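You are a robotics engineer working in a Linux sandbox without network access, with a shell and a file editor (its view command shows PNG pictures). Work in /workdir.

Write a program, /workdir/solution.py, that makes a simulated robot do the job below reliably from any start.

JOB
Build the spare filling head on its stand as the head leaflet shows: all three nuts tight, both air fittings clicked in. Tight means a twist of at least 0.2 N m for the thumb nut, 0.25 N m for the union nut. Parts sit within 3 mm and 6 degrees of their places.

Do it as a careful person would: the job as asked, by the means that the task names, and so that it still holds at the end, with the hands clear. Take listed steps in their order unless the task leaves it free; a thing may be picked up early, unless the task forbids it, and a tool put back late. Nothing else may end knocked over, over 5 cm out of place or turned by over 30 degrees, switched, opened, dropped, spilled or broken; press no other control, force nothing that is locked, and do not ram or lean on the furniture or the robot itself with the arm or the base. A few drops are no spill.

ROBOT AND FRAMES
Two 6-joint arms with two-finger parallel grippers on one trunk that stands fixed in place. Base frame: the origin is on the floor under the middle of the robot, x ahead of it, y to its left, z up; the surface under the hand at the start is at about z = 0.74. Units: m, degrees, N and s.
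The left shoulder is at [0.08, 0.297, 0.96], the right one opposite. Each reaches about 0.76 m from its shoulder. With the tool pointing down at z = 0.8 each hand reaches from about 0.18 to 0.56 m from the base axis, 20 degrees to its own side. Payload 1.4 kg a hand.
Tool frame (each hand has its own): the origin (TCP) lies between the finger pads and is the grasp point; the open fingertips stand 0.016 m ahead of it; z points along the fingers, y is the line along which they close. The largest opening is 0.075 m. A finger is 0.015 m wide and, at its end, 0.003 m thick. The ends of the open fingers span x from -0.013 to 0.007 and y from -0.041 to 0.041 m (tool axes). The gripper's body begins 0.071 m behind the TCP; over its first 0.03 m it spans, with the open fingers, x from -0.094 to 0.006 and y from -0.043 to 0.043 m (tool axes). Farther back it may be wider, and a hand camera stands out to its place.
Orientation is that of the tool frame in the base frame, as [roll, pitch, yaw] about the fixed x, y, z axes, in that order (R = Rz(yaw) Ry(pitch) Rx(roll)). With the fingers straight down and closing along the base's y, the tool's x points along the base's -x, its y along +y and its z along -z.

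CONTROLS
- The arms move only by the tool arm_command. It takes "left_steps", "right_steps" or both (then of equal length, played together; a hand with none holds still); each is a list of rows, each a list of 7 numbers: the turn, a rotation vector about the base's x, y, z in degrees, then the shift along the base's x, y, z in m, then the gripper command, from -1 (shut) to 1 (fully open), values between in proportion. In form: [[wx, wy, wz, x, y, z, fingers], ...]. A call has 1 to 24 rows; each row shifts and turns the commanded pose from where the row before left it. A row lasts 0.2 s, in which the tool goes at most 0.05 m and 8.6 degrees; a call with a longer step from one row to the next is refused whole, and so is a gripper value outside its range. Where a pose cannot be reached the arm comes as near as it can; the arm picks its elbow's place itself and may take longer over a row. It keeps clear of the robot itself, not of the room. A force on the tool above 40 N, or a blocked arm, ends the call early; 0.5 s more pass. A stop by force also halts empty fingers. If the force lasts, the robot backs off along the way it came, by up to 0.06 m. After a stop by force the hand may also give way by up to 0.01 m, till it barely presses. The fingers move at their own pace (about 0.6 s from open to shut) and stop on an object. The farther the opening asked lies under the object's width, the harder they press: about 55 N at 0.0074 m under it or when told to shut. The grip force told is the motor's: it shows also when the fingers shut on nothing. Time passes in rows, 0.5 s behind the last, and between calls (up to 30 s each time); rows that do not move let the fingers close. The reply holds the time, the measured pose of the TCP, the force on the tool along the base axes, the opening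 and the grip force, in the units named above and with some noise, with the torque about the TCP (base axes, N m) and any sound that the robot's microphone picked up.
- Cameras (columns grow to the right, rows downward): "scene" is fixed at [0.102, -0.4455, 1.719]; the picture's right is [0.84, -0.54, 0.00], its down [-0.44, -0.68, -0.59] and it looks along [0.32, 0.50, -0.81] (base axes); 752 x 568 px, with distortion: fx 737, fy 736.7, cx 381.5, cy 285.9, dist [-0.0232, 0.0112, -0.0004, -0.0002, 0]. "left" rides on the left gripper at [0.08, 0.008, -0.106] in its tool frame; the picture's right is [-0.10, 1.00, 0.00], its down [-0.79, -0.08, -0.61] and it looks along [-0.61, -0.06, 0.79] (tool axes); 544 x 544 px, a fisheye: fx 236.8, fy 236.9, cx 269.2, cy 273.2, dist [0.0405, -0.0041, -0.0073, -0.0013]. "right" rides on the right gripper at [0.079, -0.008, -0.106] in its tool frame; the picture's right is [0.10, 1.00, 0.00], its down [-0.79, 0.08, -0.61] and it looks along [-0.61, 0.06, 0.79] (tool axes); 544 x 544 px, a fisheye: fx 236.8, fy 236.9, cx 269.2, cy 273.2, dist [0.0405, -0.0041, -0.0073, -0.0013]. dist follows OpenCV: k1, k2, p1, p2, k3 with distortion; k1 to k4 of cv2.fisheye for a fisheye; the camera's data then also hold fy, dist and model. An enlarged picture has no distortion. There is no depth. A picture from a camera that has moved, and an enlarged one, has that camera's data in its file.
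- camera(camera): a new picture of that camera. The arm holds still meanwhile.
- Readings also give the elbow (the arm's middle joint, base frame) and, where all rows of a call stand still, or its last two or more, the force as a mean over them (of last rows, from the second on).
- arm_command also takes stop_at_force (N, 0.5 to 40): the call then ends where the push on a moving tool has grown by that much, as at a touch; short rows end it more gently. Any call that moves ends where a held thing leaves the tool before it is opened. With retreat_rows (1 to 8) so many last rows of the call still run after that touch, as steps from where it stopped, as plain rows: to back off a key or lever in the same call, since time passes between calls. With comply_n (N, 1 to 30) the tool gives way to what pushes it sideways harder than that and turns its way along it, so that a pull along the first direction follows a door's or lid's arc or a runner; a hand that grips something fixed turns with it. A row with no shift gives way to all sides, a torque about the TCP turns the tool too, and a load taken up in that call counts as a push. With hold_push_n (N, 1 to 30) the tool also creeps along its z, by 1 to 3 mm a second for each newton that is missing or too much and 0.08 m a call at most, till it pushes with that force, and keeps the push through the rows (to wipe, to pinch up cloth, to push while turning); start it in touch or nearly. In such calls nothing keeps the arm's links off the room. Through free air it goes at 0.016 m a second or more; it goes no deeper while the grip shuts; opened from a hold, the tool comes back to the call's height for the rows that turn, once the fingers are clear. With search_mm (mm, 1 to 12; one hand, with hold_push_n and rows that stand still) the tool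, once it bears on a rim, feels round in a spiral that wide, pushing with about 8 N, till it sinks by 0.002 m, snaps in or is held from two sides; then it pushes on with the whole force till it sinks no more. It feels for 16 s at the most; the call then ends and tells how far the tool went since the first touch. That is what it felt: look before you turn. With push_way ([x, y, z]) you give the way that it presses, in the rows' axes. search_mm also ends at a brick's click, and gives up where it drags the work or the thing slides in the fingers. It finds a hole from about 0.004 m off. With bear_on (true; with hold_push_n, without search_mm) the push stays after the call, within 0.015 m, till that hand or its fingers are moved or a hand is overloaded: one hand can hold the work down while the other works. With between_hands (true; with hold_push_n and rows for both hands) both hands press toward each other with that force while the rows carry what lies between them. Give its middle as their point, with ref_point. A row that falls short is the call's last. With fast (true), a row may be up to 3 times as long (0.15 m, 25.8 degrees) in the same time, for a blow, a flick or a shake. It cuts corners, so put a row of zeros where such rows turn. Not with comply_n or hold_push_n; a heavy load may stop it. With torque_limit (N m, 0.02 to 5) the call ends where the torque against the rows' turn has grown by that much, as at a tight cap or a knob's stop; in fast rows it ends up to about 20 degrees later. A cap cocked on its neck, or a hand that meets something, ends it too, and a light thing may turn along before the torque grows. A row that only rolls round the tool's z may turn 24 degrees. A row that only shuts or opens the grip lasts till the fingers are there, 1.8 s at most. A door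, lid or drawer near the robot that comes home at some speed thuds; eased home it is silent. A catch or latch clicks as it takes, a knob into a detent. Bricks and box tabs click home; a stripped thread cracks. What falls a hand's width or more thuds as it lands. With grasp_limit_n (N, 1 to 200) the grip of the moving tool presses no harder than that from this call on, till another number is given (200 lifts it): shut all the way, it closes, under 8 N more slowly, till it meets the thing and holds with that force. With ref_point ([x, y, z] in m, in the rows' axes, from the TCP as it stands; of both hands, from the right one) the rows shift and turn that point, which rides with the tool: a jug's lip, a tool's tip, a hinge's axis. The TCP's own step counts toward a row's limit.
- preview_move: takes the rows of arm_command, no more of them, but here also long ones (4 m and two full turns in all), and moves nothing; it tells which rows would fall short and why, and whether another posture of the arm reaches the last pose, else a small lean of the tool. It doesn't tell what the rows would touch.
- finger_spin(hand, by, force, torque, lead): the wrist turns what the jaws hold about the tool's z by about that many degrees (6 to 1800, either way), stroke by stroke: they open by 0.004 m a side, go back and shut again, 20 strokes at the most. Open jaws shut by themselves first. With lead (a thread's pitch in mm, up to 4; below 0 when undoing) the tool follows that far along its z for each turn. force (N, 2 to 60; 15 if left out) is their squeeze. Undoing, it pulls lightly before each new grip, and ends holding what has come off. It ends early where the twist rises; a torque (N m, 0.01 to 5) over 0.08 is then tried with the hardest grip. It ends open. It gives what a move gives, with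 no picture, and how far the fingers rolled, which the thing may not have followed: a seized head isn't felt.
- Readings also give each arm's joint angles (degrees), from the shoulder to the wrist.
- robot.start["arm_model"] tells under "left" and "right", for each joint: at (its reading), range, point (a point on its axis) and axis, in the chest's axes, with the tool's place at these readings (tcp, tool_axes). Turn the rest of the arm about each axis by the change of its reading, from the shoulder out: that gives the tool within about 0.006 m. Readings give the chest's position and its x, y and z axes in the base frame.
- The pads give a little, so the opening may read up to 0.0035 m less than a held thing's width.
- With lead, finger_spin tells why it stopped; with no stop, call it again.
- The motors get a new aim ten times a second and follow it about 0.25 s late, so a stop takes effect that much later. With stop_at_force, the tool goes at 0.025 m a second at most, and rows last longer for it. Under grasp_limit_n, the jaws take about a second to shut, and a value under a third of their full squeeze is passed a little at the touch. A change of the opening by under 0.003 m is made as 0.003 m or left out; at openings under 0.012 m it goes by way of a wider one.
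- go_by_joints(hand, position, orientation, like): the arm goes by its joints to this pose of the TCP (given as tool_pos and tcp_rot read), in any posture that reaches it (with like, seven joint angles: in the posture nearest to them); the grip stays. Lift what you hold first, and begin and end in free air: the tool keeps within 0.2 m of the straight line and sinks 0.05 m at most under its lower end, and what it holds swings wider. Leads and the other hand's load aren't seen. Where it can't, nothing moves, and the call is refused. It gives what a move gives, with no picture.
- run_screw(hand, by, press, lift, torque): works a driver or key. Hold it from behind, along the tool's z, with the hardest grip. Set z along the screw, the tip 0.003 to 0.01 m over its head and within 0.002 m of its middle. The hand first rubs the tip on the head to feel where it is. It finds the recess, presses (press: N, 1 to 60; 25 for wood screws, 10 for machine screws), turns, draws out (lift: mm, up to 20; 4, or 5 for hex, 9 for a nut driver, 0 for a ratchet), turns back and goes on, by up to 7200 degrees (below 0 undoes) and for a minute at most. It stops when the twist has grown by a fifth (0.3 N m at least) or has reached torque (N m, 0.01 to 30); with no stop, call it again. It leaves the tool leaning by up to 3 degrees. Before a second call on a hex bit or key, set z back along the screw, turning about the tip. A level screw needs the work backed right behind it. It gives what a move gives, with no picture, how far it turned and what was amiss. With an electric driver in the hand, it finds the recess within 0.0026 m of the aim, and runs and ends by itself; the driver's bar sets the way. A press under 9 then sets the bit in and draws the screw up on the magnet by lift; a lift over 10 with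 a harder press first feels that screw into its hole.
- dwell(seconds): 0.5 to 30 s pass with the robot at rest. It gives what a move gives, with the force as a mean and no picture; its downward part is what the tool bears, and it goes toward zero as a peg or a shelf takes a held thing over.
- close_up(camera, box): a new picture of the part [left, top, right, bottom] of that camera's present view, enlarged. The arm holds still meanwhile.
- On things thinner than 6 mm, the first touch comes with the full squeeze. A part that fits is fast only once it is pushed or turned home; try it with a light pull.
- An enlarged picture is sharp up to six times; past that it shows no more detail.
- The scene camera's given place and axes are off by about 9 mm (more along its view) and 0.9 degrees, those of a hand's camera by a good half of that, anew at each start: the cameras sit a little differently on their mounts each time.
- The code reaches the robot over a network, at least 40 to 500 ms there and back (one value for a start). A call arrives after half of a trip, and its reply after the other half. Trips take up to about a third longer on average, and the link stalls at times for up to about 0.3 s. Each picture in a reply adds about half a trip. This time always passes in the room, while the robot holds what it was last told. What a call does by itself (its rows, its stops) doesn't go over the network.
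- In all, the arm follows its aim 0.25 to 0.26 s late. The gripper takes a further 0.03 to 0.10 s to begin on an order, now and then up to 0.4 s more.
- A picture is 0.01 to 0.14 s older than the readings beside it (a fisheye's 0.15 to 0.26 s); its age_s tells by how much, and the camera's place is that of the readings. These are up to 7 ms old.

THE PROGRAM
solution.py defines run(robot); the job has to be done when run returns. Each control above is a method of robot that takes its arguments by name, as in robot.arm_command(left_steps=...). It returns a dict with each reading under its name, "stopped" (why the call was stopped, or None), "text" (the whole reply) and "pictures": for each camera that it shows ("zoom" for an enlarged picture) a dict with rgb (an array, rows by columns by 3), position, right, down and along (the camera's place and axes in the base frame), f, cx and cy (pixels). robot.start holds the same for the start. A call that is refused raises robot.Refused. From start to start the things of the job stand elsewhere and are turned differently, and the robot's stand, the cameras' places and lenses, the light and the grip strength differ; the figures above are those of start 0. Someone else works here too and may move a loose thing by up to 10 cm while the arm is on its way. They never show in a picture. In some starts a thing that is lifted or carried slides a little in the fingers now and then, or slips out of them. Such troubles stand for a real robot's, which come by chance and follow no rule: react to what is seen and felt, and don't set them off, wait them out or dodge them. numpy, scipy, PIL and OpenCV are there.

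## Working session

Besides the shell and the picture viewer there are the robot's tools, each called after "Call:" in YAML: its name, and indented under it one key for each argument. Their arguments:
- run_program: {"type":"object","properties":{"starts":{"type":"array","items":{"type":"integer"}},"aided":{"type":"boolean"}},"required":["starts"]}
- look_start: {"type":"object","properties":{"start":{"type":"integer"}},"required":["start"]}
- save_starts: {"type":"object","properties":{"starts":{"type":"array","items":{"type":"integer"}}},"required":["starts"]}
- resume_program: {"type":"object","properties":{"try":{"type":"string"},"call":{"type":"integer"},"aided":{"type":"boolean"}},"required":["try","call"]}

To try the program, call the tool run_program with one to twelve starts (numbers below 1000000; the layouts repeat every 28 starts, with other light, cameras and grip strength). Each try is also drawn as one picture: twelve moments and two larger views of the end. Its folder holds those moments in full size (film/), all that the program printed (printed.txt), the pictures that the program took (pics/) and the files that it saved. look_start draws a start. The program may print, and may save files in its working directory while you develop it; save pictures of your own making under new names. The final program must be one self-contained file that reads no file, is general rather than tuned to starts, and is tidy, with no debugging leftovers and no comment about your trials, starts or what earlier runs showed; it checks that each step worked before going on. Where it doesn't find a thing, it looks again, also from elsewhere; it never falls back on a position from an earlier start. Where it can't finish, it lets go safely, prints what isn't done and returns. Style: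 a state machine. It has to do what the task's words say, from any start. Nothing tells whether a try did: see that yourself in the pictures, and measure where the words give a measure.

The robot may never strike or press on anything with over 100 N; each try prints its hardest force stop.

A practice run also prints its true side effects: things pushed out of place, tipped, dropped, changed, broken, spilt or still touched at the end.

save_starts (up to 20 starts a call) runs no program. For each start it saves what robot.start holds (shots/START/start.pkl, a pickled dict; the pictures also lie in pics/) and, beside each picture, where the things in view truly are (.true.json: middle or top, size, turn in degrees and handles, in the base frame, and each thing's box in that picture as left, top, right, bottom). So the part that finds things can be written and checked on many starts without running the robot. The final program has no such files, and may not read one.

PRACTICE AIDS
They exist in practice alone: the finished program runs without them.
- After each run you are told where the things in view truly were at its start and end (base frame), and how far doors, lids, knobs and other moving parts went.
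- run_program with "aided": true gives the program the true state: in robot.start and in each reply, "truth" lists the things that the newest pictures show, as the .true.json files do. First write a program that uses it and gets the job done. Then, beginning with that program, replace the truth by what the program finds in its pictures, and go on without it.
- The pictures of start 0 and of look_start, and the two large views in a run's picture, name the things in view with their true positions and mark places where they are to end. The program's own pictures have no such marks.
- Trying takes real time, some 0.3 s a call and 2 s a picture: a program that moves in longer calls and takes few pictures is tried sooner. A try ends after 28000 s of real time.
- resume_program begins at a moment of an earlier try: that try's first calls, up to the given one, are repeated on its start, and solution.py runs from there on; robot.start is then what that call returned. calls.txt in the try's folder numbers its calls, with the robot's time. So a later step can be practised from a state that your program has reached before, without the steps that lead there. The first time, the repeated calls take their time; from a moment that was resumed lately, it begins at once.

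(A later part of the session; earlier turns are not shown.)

View /workdir/dev/leaf.png

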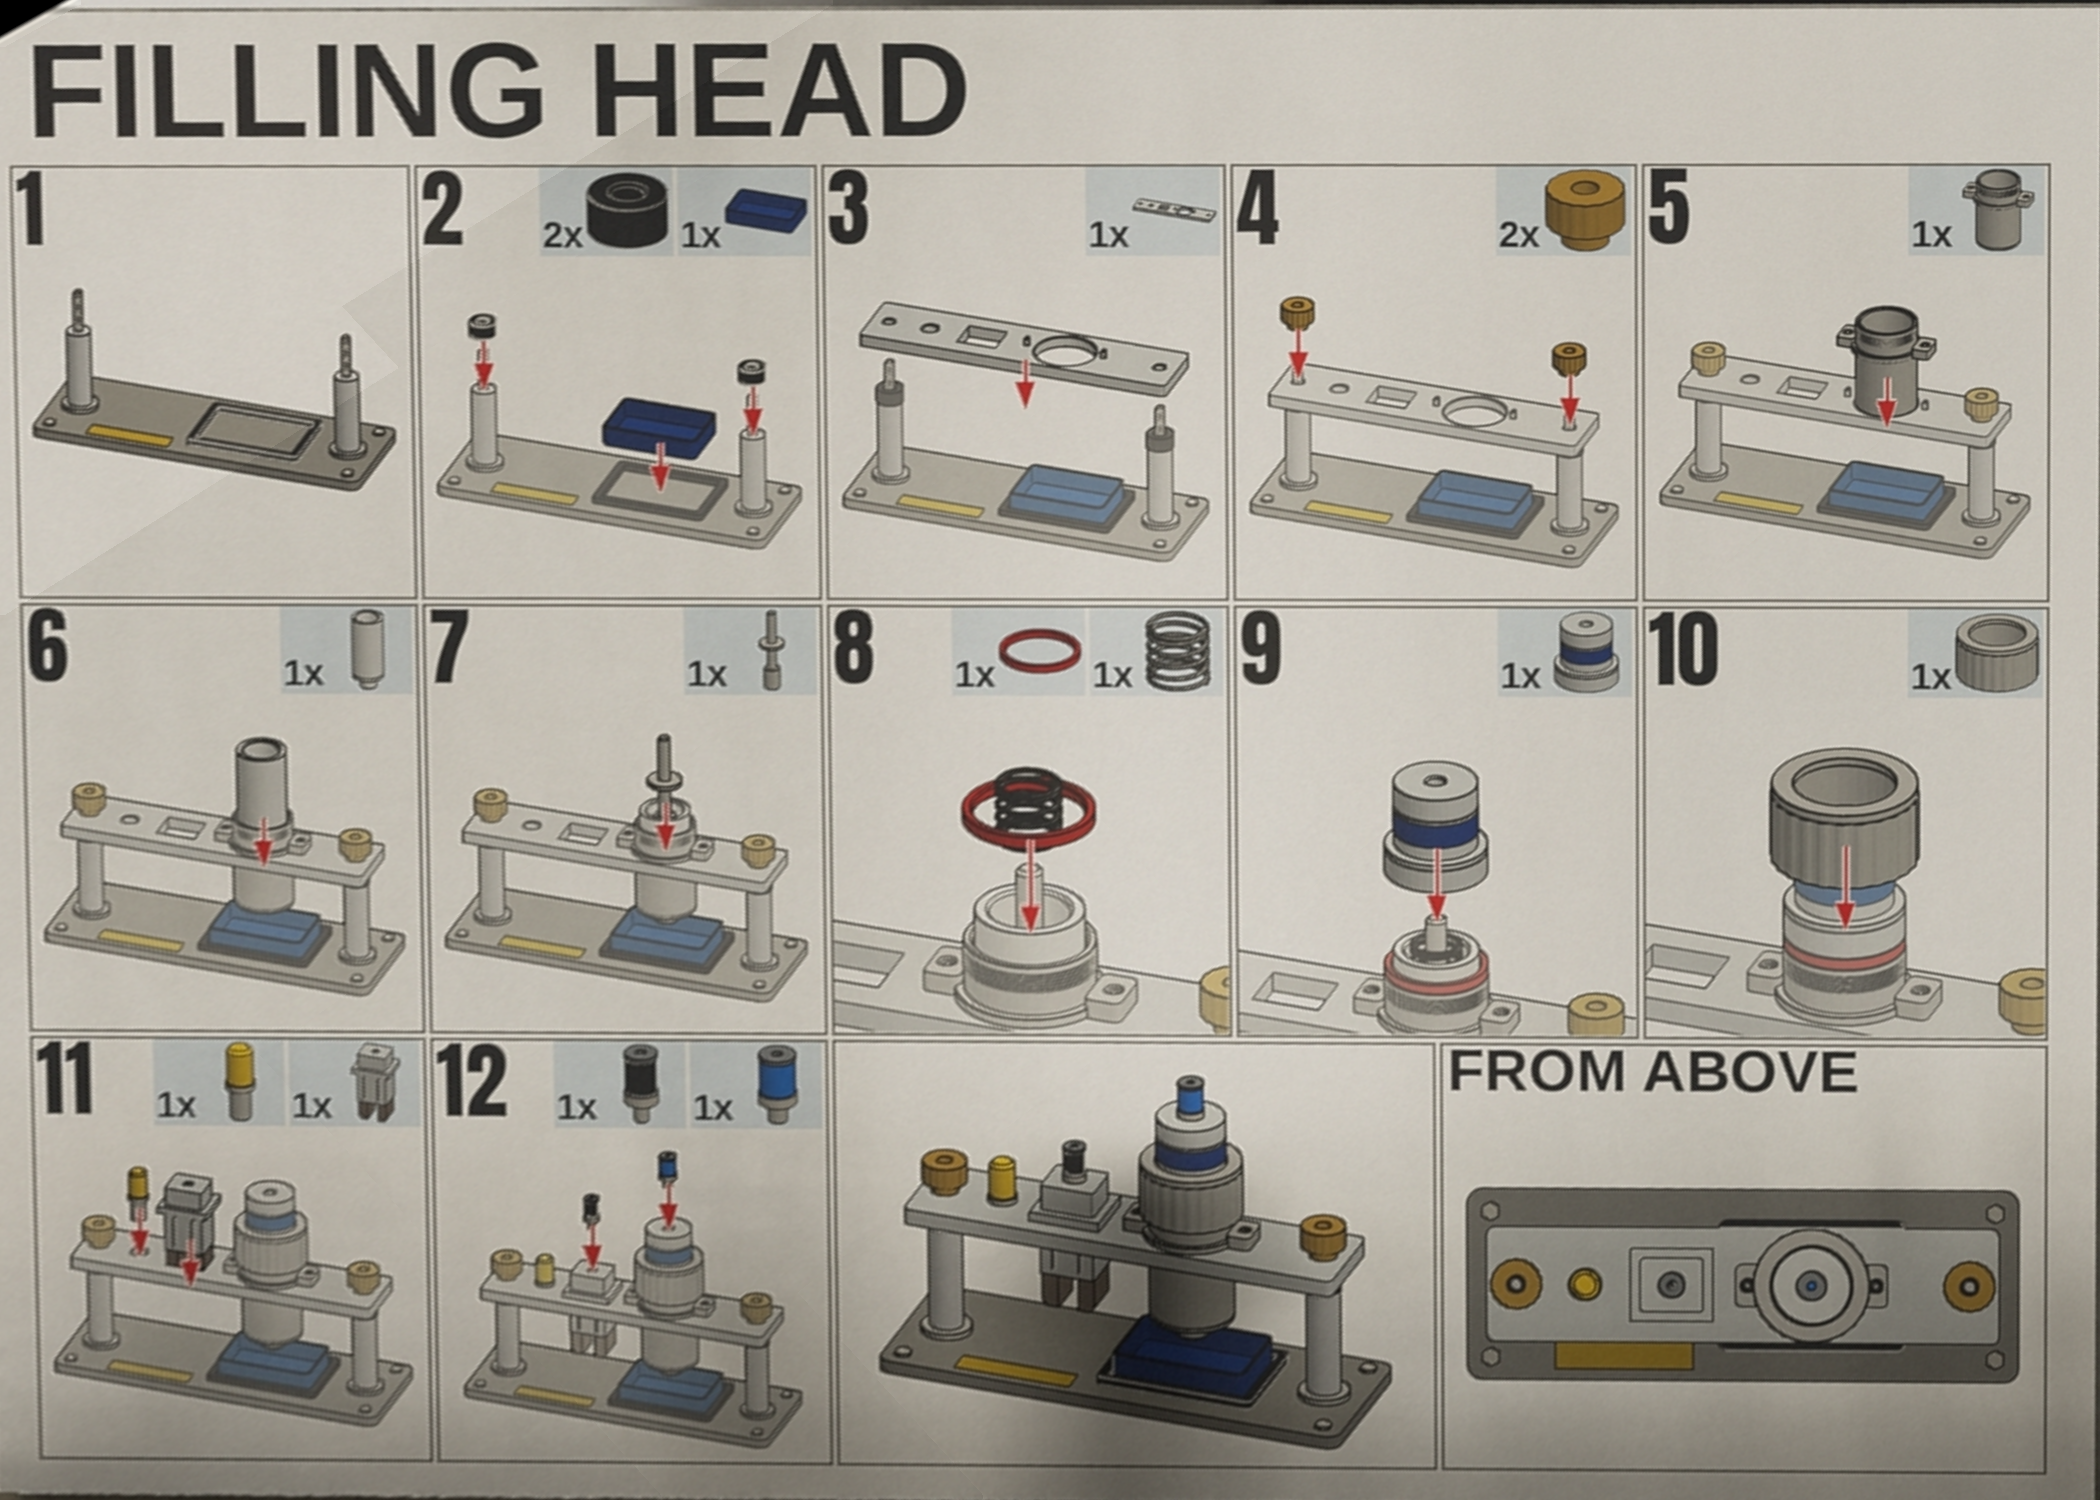

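```bash
cd /workdir; cat > dev/lay.py <<'EOF'
import json, numpy as np, pickle, glob
from collections import defaultdict
allp=defaultdict(list)
for s in range(20):
    seen={}
    for c in ('scene','left','right'):
        for t in json.load(open(f'shots/{s}/pics/000_{c}.true.json'))['things']:
            seen[(t['name'],tuple(t['centre']))]=t
    for (n,c),t in seen.items():
        allp[n].append((s,t))
for n,l in allp.items():
    print(n, len(l), set(tuple(t['size']) for s,t in l))
    print('   ', ' | '.join(f"{s}:{t['centre'][0]:.2f},{t['centre'][1]:.2f}"+(f" y{t['yaw']:.0f}" if n in('carrier plate','valve gasket') else '')+(f" t{t['tilt']}" if t['tilt'] else '') for s,t in l))
for s in range(20):
    d=pickle.load(open(f'shots/{s}/start.pkl','rb'))
    p=d['pictures']['scene']
    print(s,d['left_tool_pos'],d['right_tool_pos'],d['chest position'],p['position'],p['along'],p['f'],d['pictures']['left']['f'])
EOF
python3 dev/lay.py
python3 - <<'EOF'
from PIL import Image
ims=[Image.open(f'/workdir/shots/{s}/pics/000_scene.png') for s in range(1,7)]
W=Image.new('RGB',(752*3,568*2))
for i,im in enumerate(ims): W.paste(im,((i%3)*752,(i//3)*568))
W.save('/workdir/dev/m.png')
EOF
```

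```text
drip dish 20 {(0.08, 0.054, 0.018)}
    0:0.56,-0.10 | 1:0.67,-0.24 | 2:0.42,-0.41 | 3:0.41,-0.17 | 4:0.30,-0.17 | 5:0.76,-0.23 | 6:0.59,-0.40 | 7:0.48,-0.22 | 8:0.46,-0.29 | 9:0.45,-0.39 | 10:0.47,-0.42 | 11:0.65,-0.25 | 12:0.46,-0.23 | 13:0.65,-0.15 | 14:0.58,-0.42 | 15:0.64,-0.34 | 16:0.46,-0.30 | 17:0.54,-0.40 | 18:0.33,-0.31 | 19:0.62,-0.38
buffer 40 {(0.022, 0.022, 0.012)}
    0:0.40,0.27 | 0:0.49,0.27 | 1:0.39,0.29 | 1:0.53,0.13 | 2:0.60,0.14 | 2:0.40,-0.14 | 3:0.38,0.27 | 3:0.35,-0.08 | 4:0.35,0.65 | 4:0.37,0.34 | 5:0.40,0.48 | 5:0.44,-0.15 | 6:0.45,-0.27 | 6:0.60,0.03 | 7:0.34,0.45 | 7:0.37,0.13 | 8:0.37,0.47 | 8:0.40,-0.10 | 9:0.59,-0.07 | 9:0.30,0.41 | 10:0.34,0.38 | 10:0.44,0.10 | 11:0.31,0.40 | 11:0.41,0.09 | 12:0.36,0.07 | 12:0.25,0.43 | 13:0.30,0.49 | 13:0.60,0.23 | 14:0.45,-0.12 | 14:0.58,0.06 | 15:0.43,0.03 | 15:0.41,0.17 | 16:0.65,0.01 | 16:0.36,0.21 | 17:0.55,0.24 | 17:0.33,0.33 | 18:0.39,0.01 | 18:0.35,0.46 | 19:0.48,0.13 | 19:0.45,0.46
carrier plate 20 {(0.26, 0.06, 0.017)}
    0:0.31,0.09 y-92 | 1:0.30,0.14 y-93 | 2:0.33,0.03 y-78 | 3:0.25,0.16 y-89 | 4:0.25,0.29 y-90 | 5:0.30,0.12 y88 | 6:0.31,-0.04 y-85 | 7:0.27,0.09 y-97 | 8:0.30,0.12 y-92 | 9:0.31,0.01 y-83 | 10:0.33,0.06 y-96 | 11:0.33,0.17 y-85 | 12:0.25,0.16 y-92 | 13:0.32,0.24 y-94 | 14:0.31,0.01 y-91 | 15:0.35,0.00 y-95 | 16:0.37,-0.03 y87 | 17:0.27,-0.05 y-89 | 18:0.32,0.09 y93 | 19:0.40,0.08 y-96
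valve body 20 {(0.077, 0.056, 0.079)}
    0:0.43,-0.32 | 1:0.51,-0.06 | 2:0.58,-0.14 | 3:0.54,-0.27 | 4:0.37,0.17 | 5:0.52,-0.06 | 6:0.69,-0.33 | 7:0.59,-0.26 | 8:0.55,-0.18 | 9:0.65,-0.42 | 10:0.47,-0.20 | 11:0.41,-0.28 | 12:0.51,-0.07 | 13:0.54,0.03 | 14:0.63,-0.30 | 15:0.57,-0.15 | 16:0.62,-0.10 | 17:0.37,-0.21 | 18:0.49,-0.15 | 19:0.73,-0.21
nozzle liner 20 {(0.041, 0.041, 0.103)}
    0:0.53,0.50 | 1:0.26,0.45 | 2:0.45,0.40 | 3:0.65,0.40 | 4:0.49,0.30 | 5:0.72,0.50 | 6:0.31,0.33 | 7:0.46,0.43 | 8:0.48,0.19 | 9:0.52,0.01 | 10:0.54,0.17 | 11:0.61,0.12 t90 | 12:0.33,0.14 t83 | 13:0.66,0.52 | 14:0.62,0.27 | 15:0.54,0.19 t71 | 16:0.56,0.06 | 17:0.51,0.34 | 18:0.56,0.10 t58 | 19:0.74,0.38
valve stem 20 {(0.029, 0.029, 0.098)}
    0:0.28,0.48 | 1:0.25,0.38 | 2:0.29,0.25 | 3:0.57,0.08 | 4:0.43,0.43 | 5:0.36,0.29 | 6:0.56,0.33 | 7:0.29,0.43 | 8:0.30,0.32 | 9:0.60,0.15 | 10:0.57,0.03 | 11:0.33,0.34 | 12:0.39,0.26 | 13:0.41,0.26 | 14:0.32,0.34 | 15:0.31,0.17 | 16:0.43,0.15 | 17:0.45,0.12 | 18:0.61,0.39 | 19:0.39,0.36
valve spring 20 {(0.025, 0.025, 0.026)}
    0:0.45,-0.02 | 1:0.27,-0.04 | 2:0.59,-0.44 | 3:0.39,0.00 | 4:0.51,-0.05 | 5:0.45,-0.23 | 6:0.47,-0.48 | 7:0.40,0.00 | 8:0.47,-0.10 | 9:0.59,-0.17 | 10:0.41,-0.34 | 11:0.46,0.01 | 12:0.60,-0.24 | 13:0.59,0.17 | 14:0.42,-0.08 | 15:0.71,-0.24 | 16:0.44,-0.16 | 17:0.36,0.06 | 18:0.47,-0.33 | 19:0.45,-0.11
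valve gasket 20 {(0.049, 0.049, 0.005)}
    0:0.35,-0.17 y-90 | 1:0.31,-0.17 y-88 | 2:0.35,-0.27 y-94 | 3:0.30,-0.17 y-90 | 4:0.30,-0.02 y-90 | 5:0.35,-0.17 y-90 | 6:0.35,-0.32 y-90 | 7:0.30,-0.22 y-90 | 8:0.35,-0.17 y-100 | 9:0.35,-0.27 y-90 | 10:0.35,-0.27 y-90 | 11:0.35,-0.12 y-90 | 12:0.30,-0.17 y-97 | 13:0.36,-0.07 y-96 | 14:0.35,-0.32 y-90 | 15:0.35,-0.27 y-90 | 16:0.40,-0.22 y-90 | 17:0.30,-0.33 y-89 | 18:0.30,-0.22 y-90 | 19:0.41,-0.22 y-90
air cylinder 20 {(0.049, 0.049, 0.048)}
    0:0.55,-0.22 | 1:0.39,0.11 | 2:0.50,-0.17 | 3:0.54,-0.09 | 4:0.64,-0.07 | 5:0.37,-0.27 | 6:0.42,-0.20 | 7:0.51,-0.40 | 8:0.38,-0.27 | 9:0.56,-0.33 | 10:0.56,-0.28 | 11:0.59,-0.16 | 12:0.55,0.12 | 13:0.41,0.13 | 14:0.35,-0.20 | 15:0.47,-0.28 | 16:0.56,-0.27 | 17:0.45,-0.30 | 18:0.52,-0.25 | 19:0.52,-0.10
cap gripper 20 {(0.042, 0.038, 0.08)}
    0:0.58,0.17 | 1:0.53,0.26 | 2:0.45,0.13 | 3:0.53,0.29 | 4:0.50,0.66 | 5:0.43,0.17 | 6:0.29,0.17 | 7:0.56,0.21 | 8:0.39,0.13 | 9:0.33,0.29 | 10:0.74,0.28 | 11:0.41,0.27 | 12:0.65,0.45 | 13:0.59,0.38 | 14:0.58,0.01 | 15:0.58,0.03 | 16:0.35,0.37 | 17:0.53,0.08 | 18:0.39,0.17 | 19:0.63,0.16
photo eye 20 {(0.017, 0.017, 0.046)}
    0:0.38,0.21 | 1:0.28,0.33 | 2:0.58,0.20 | 3:0.33,0.27 | 4:0.58,0.40 | 5:0.54,0.48 | 6:0.57,-0.03 | 7:0.40,0.18 | 8:0.35,0.51 | 9:0.46,0.06 | 10:0.61,0.14 | 11:0.34,0.54 | 12:0.52,0.25 | 13:0.39,0.31 | 14:0.46,0.13 | 15:0.60,0.26 | 16:0.34,0.27 t93 | 17:0.27,0.25 | 18:0.43,0.23 | 19:0.65,0.37
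thumb nut 40 {(0.026, 0.026, 0.02)}
    0:0.42,0.09 | 0:0.44,0.17 | 1:0.53,0.05 | 1:0.38,-0.14 | 2:0.45,-0.01 | 2:0.42,-0.26 | 3:0.55,0.17 | 3:0.41,-0.28 | 4:0.54,0.17 | 4:0.25,0.06 | 5:0.44,0.09 | 5:0.53,-0.29 | 6:0.34,-0.24 | 6:0.42,-0.11 | 7:0.40,0.08 | 7:0.55,0.00 | 8:0.47,-0.03 t3 | 8:0.50,0.27 t4 | 9:0.41,0.18 | 9:0.53,0.17 t3 | 10:0.57,-0.22 | 10:0.29,-0.36 | 11:0.37,-0.00 | 11:0.32,-0.22 | 12:0.28,-0.02 | 12:0.37,-0.16 | 13:0.54,-0.06 | 13:0.42,-0.17 | 14:0.40,0.12 | 14:0.46,-0.34 | 15:0.57,-0.23 | 15:0.46,-0.13 | 16:0.51,0.22 | 16:0.48,-0.21 | 17:0.53,-0.12 t3 | 17:0.33,0.14 | 18:0.26,0.40 | 18:0.53,-0.05 t3 | 19:0.46,-0.32 | 19:0.34,-0.28
union nut 20 {(0.059, 0.059, 0.034)}
    0:0.62,-0.34 | 1:0.38,-0.03 | 2:0.60,-0.26 | 3:0.45,-0.06 | 4:0.47,0.07 | 5:0.40,0.00 | 6:0.58,-0.27 | 7:0.29,-0.13 | 8:0.57,-0.08 | 9:0.51,-0.23 | 10:0.33,-0.16 | 11:0.50,-0.11 | 12:0.40,-0.04 | 13:0.40,0.04 | 14:0.68,-0.42 | 15:0.43,-0.36 | 16:0.52,-0.11 | 17:0.38,-0.45 | 18:0.36,-0.13 | 19:0.50,-0.20
blue air fitting 19 {(0.016, 0.016, 0.031)}
    0:0.43,0.22 t91 | 1:0.46,0.20 t91 | 2:0.51,0.00 t91 | 3:0.37,0.08 t91 | 4:0.53,0.43 t91 | 5:0.62,0.44 t91 | 6:0.41,0.01 t91 | 7:0.42,0.30 | 8:0.65,0.37 t91 | 9:0.42,0.13 t91 | 11:0.51,0.23 t91 | 12:0.45,0.09 t91 | 13:0.51,0.20 t91 | 14:0.42,0.04 t91 | 15:0.49,0.40 t91 | 16:0.47,0.03 t91 | 17:0.48,-0.05 t91 | 18:0.39,0.07 t91 | 19:0.50,0.07 t91
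black air fitting 1 {(0.014, 0.014, 0.031)}
    10:0.44,0.05 t91
0 [0.3025, 0.2538, 1.0045] [0.2883, -0.4148, 1.0021] [-0.0002, 0.0, 0.9602] [ 0.102  -0.4455  1.719 ] [ 0.3169  0.4951 -0.809 ] 737.0 236.8
1 [0.2852, 0.1792, 1.0044] [0.2666, -0.0718, 1.0045] [0.0, -0.0002, 0.96] [-0.0095  0.8074  1.39  ] [ 0.3902 -0.7154 -0.5796] 635.7 236.8
2 [0.2768, 0.439, 1.0043] [0.2842, -0.1746, 1.0042] [-0.0002, -0.0001, 0.9601] [ 0.1457 -0.7435  1.5203] [ 0.3324  0.6378 -0.6947] 596.9 236.8
3 [0.2982, 0.1464, 1.0049] [0.2665, -0.0676, 1.0047] [-0.0001, -0.0, 0.9598] [0.1022 1.1381 1.616 ] [ 0.2134 -0.7995 -0.5615] 737.0 236.8
4 [0.3161, 0.3726, 1.0051] [0.272, -0.0118, 1.0063] [-0.0001, -0.0001, 0.9599] [0.1612 0.9834 1.4885] [ 0.1703 -0.7185 -0.6744] 561.7 236.8
5 [0.2856, 0.1761, 1.0281] [0.2878, -0.4248, 1.0044] [0.0001, 0.0001, 0.96] [-0.0198  1.1376  1.6605] [ 0.3614 -0.7286 -0.5818] 737.0 236.8
6 [0.2689, 0.0615, 1.006] [0.2909, -0.163, 1.0046] [-0.0, 0.0, 0.9602] [0.3771 0.5282 1.6283] [ 0.1516 -0.549  -0.8219] 487.5 236.8
7 [0.2845, 0.1791, 1.0044] [0.2567, -0.0963, 1.0043] [0.0, 0.0, 0.9601] [ 0.1767 -0.7693  1.4265] [ 0.2605  0.7568 -0.5995] 626.9 236.8
8 [0.2399, 0.4841, 1.0035] [0.2789, -0.4382, 1.0013] [0.0, -0.0001, 0.9599] [0.1732 0.8135 1.9725] [ 0.1738 -0.5193 -0.8367] 675.4 236.8
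9 [0.2711, 0.4485, 1.0011] [0.3073, -0.1258, 1.0052] [0.0001, 0.0002, 0.9602] [ 0.0649 -0.7787  1.4218] [ 0.3605  0.7229 -0.5895] 624.2 236.8
10 [0.2818, 0.4262, 1.0031] [0.2999, -0.1485, 1.0044] [0.0, 0.0001, 0.96] [-0.0032 -1.012   1.6349] [ 0.2915  0.7324 -0.6153] 737.0 236.8
11 [0.3177, 0.2414, 1.0051] [0.264, -0.0623, 1.0054] [-0.0001, -0.0002, 0.96] [ 0.253  -0.5284  1.5879] [ 0.2879  0.5422 -0.7894] 564.2 236.8
12 [0.314, 0.2398, 1.004] [0.266, -0.0523, 1.0051] [0.0, 0.0001, 0.9602] [ 0.0869 -0.6567  1.4824] [ 0.2542  0.7306 -0.6337] 678.7 236.8
13 [0.3065, 0.2562, 1.0037] [0.2691, -0.0358, 1.0069] [-0.0001, -0.0001, 0.9599] [0.2231 0.7407 1.6637] [ 0.253  -0.531  -0.8087] 532.2 236.8
14 [0.2728, 0.4506, 1.0036] [0.2862, -0.1705, 1.0044] [0.0, -0.0, 0.9599] [ 0.1867 -0.869   1.9446] [ 0.1894  0.5527 -0.8116] 737.0 236.8
15 [0.3074, 0.1302, 1.0051] [0.2523, -0.4766, 1.0022] [-0.0001, -0.0001, 0.96] [ 0.1513 -0.5377  1.6757] [ 0.2664  0.4284 -0.8634] 567.2 236.8
16 [0.2994, 0.1478, 1.0052] [0.2895, -0.1654, 1.0046] [-0.0, -0.0, 0.9599] [0.1962 0.7262 1.5165] [ 0.3629 -0.6155 -0.6997] 598.3 236.8
17 [0.2955, 0.4039, 1.0063] [0.3222, -0.2321, 1.0048] [-0.0, -0.0, 0.9599] [0.2834 0.5647 1.6353] [ 0.0614 -0.6063 -0.7928] 542.9 236.8
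18 [0.3243, 0.2315, 1.0046] [0.2619, -0.086, 1.005] [-0.0001, -0.0, 0.96] [ 0.1313 -0.2243  1.8031] [ 0.1591  0.2811 -0.9464] 566.0 236.8
19 [0.2698, 0.4453, 1.0016] [0.2881, -0.1677, 1.0051] [-0.0001, 0.0, 0.9602] [ 0.2899 -0.6599  1.5632] [ 0.1773  0.6359 -0.7512] 588.9 236.8
```

View /workdir/dev/m.png

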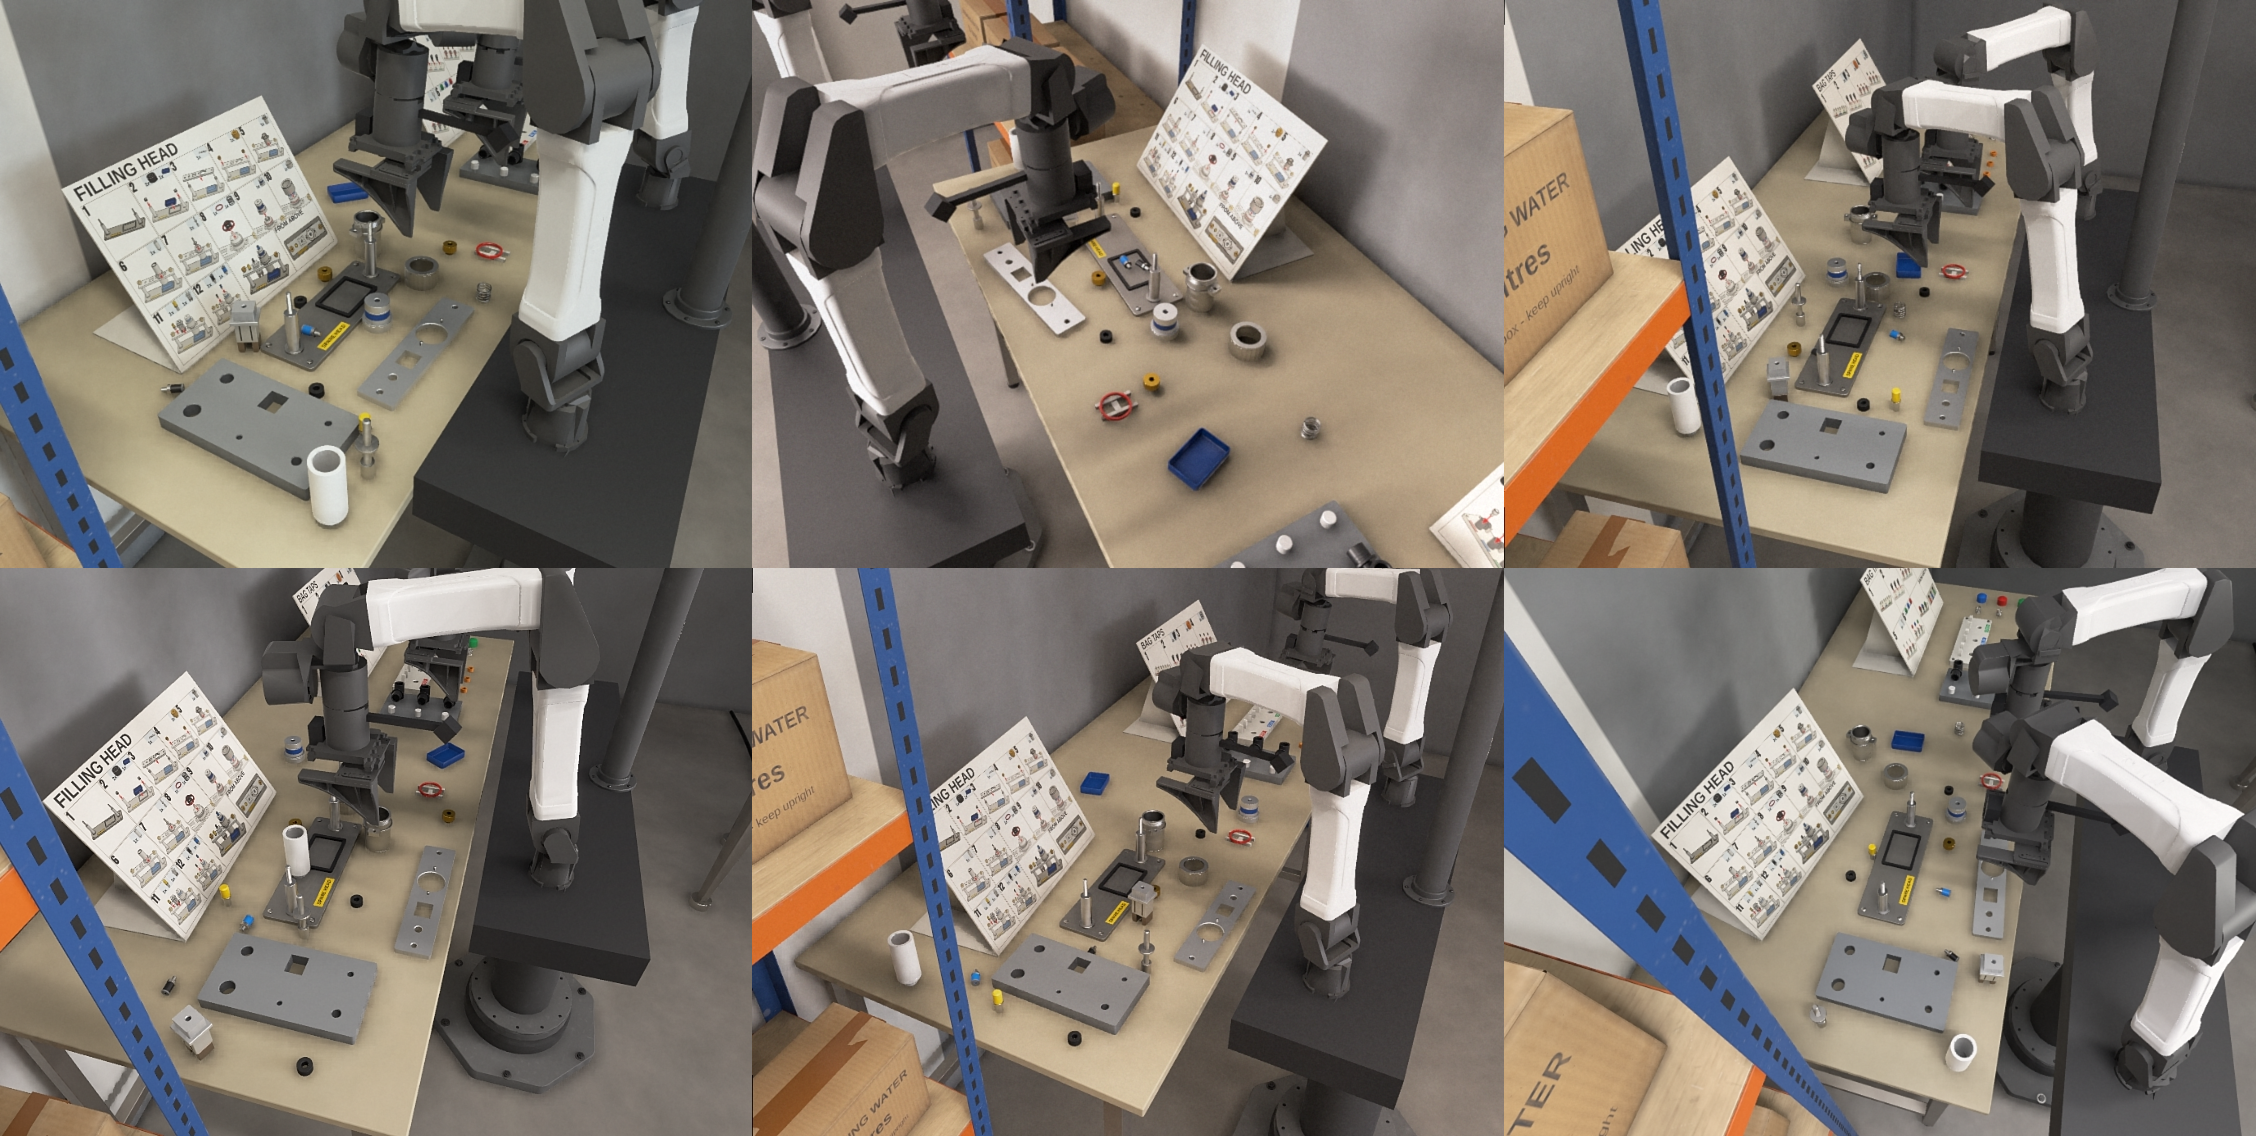

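```bash
cd /workdir; python3 - <<'EOF'
from PIL import Image
for k,ss in enumerate([[7,8,9,10,11,12],[13,14,15,16,18,19]]):
    ims=[Image.open(f'/workdir/shots/{s}/pics/000_scene.png') for s in ss]
    W=Image.new('RGB',(752*3,568*2))
    for i,im in enumerate(ims): W.paste(im,((i%3)*752,(i//3)*568))
    W.save(f'/workdir/dev/m{k}.png')
EOF
```

```text
(no output)
```

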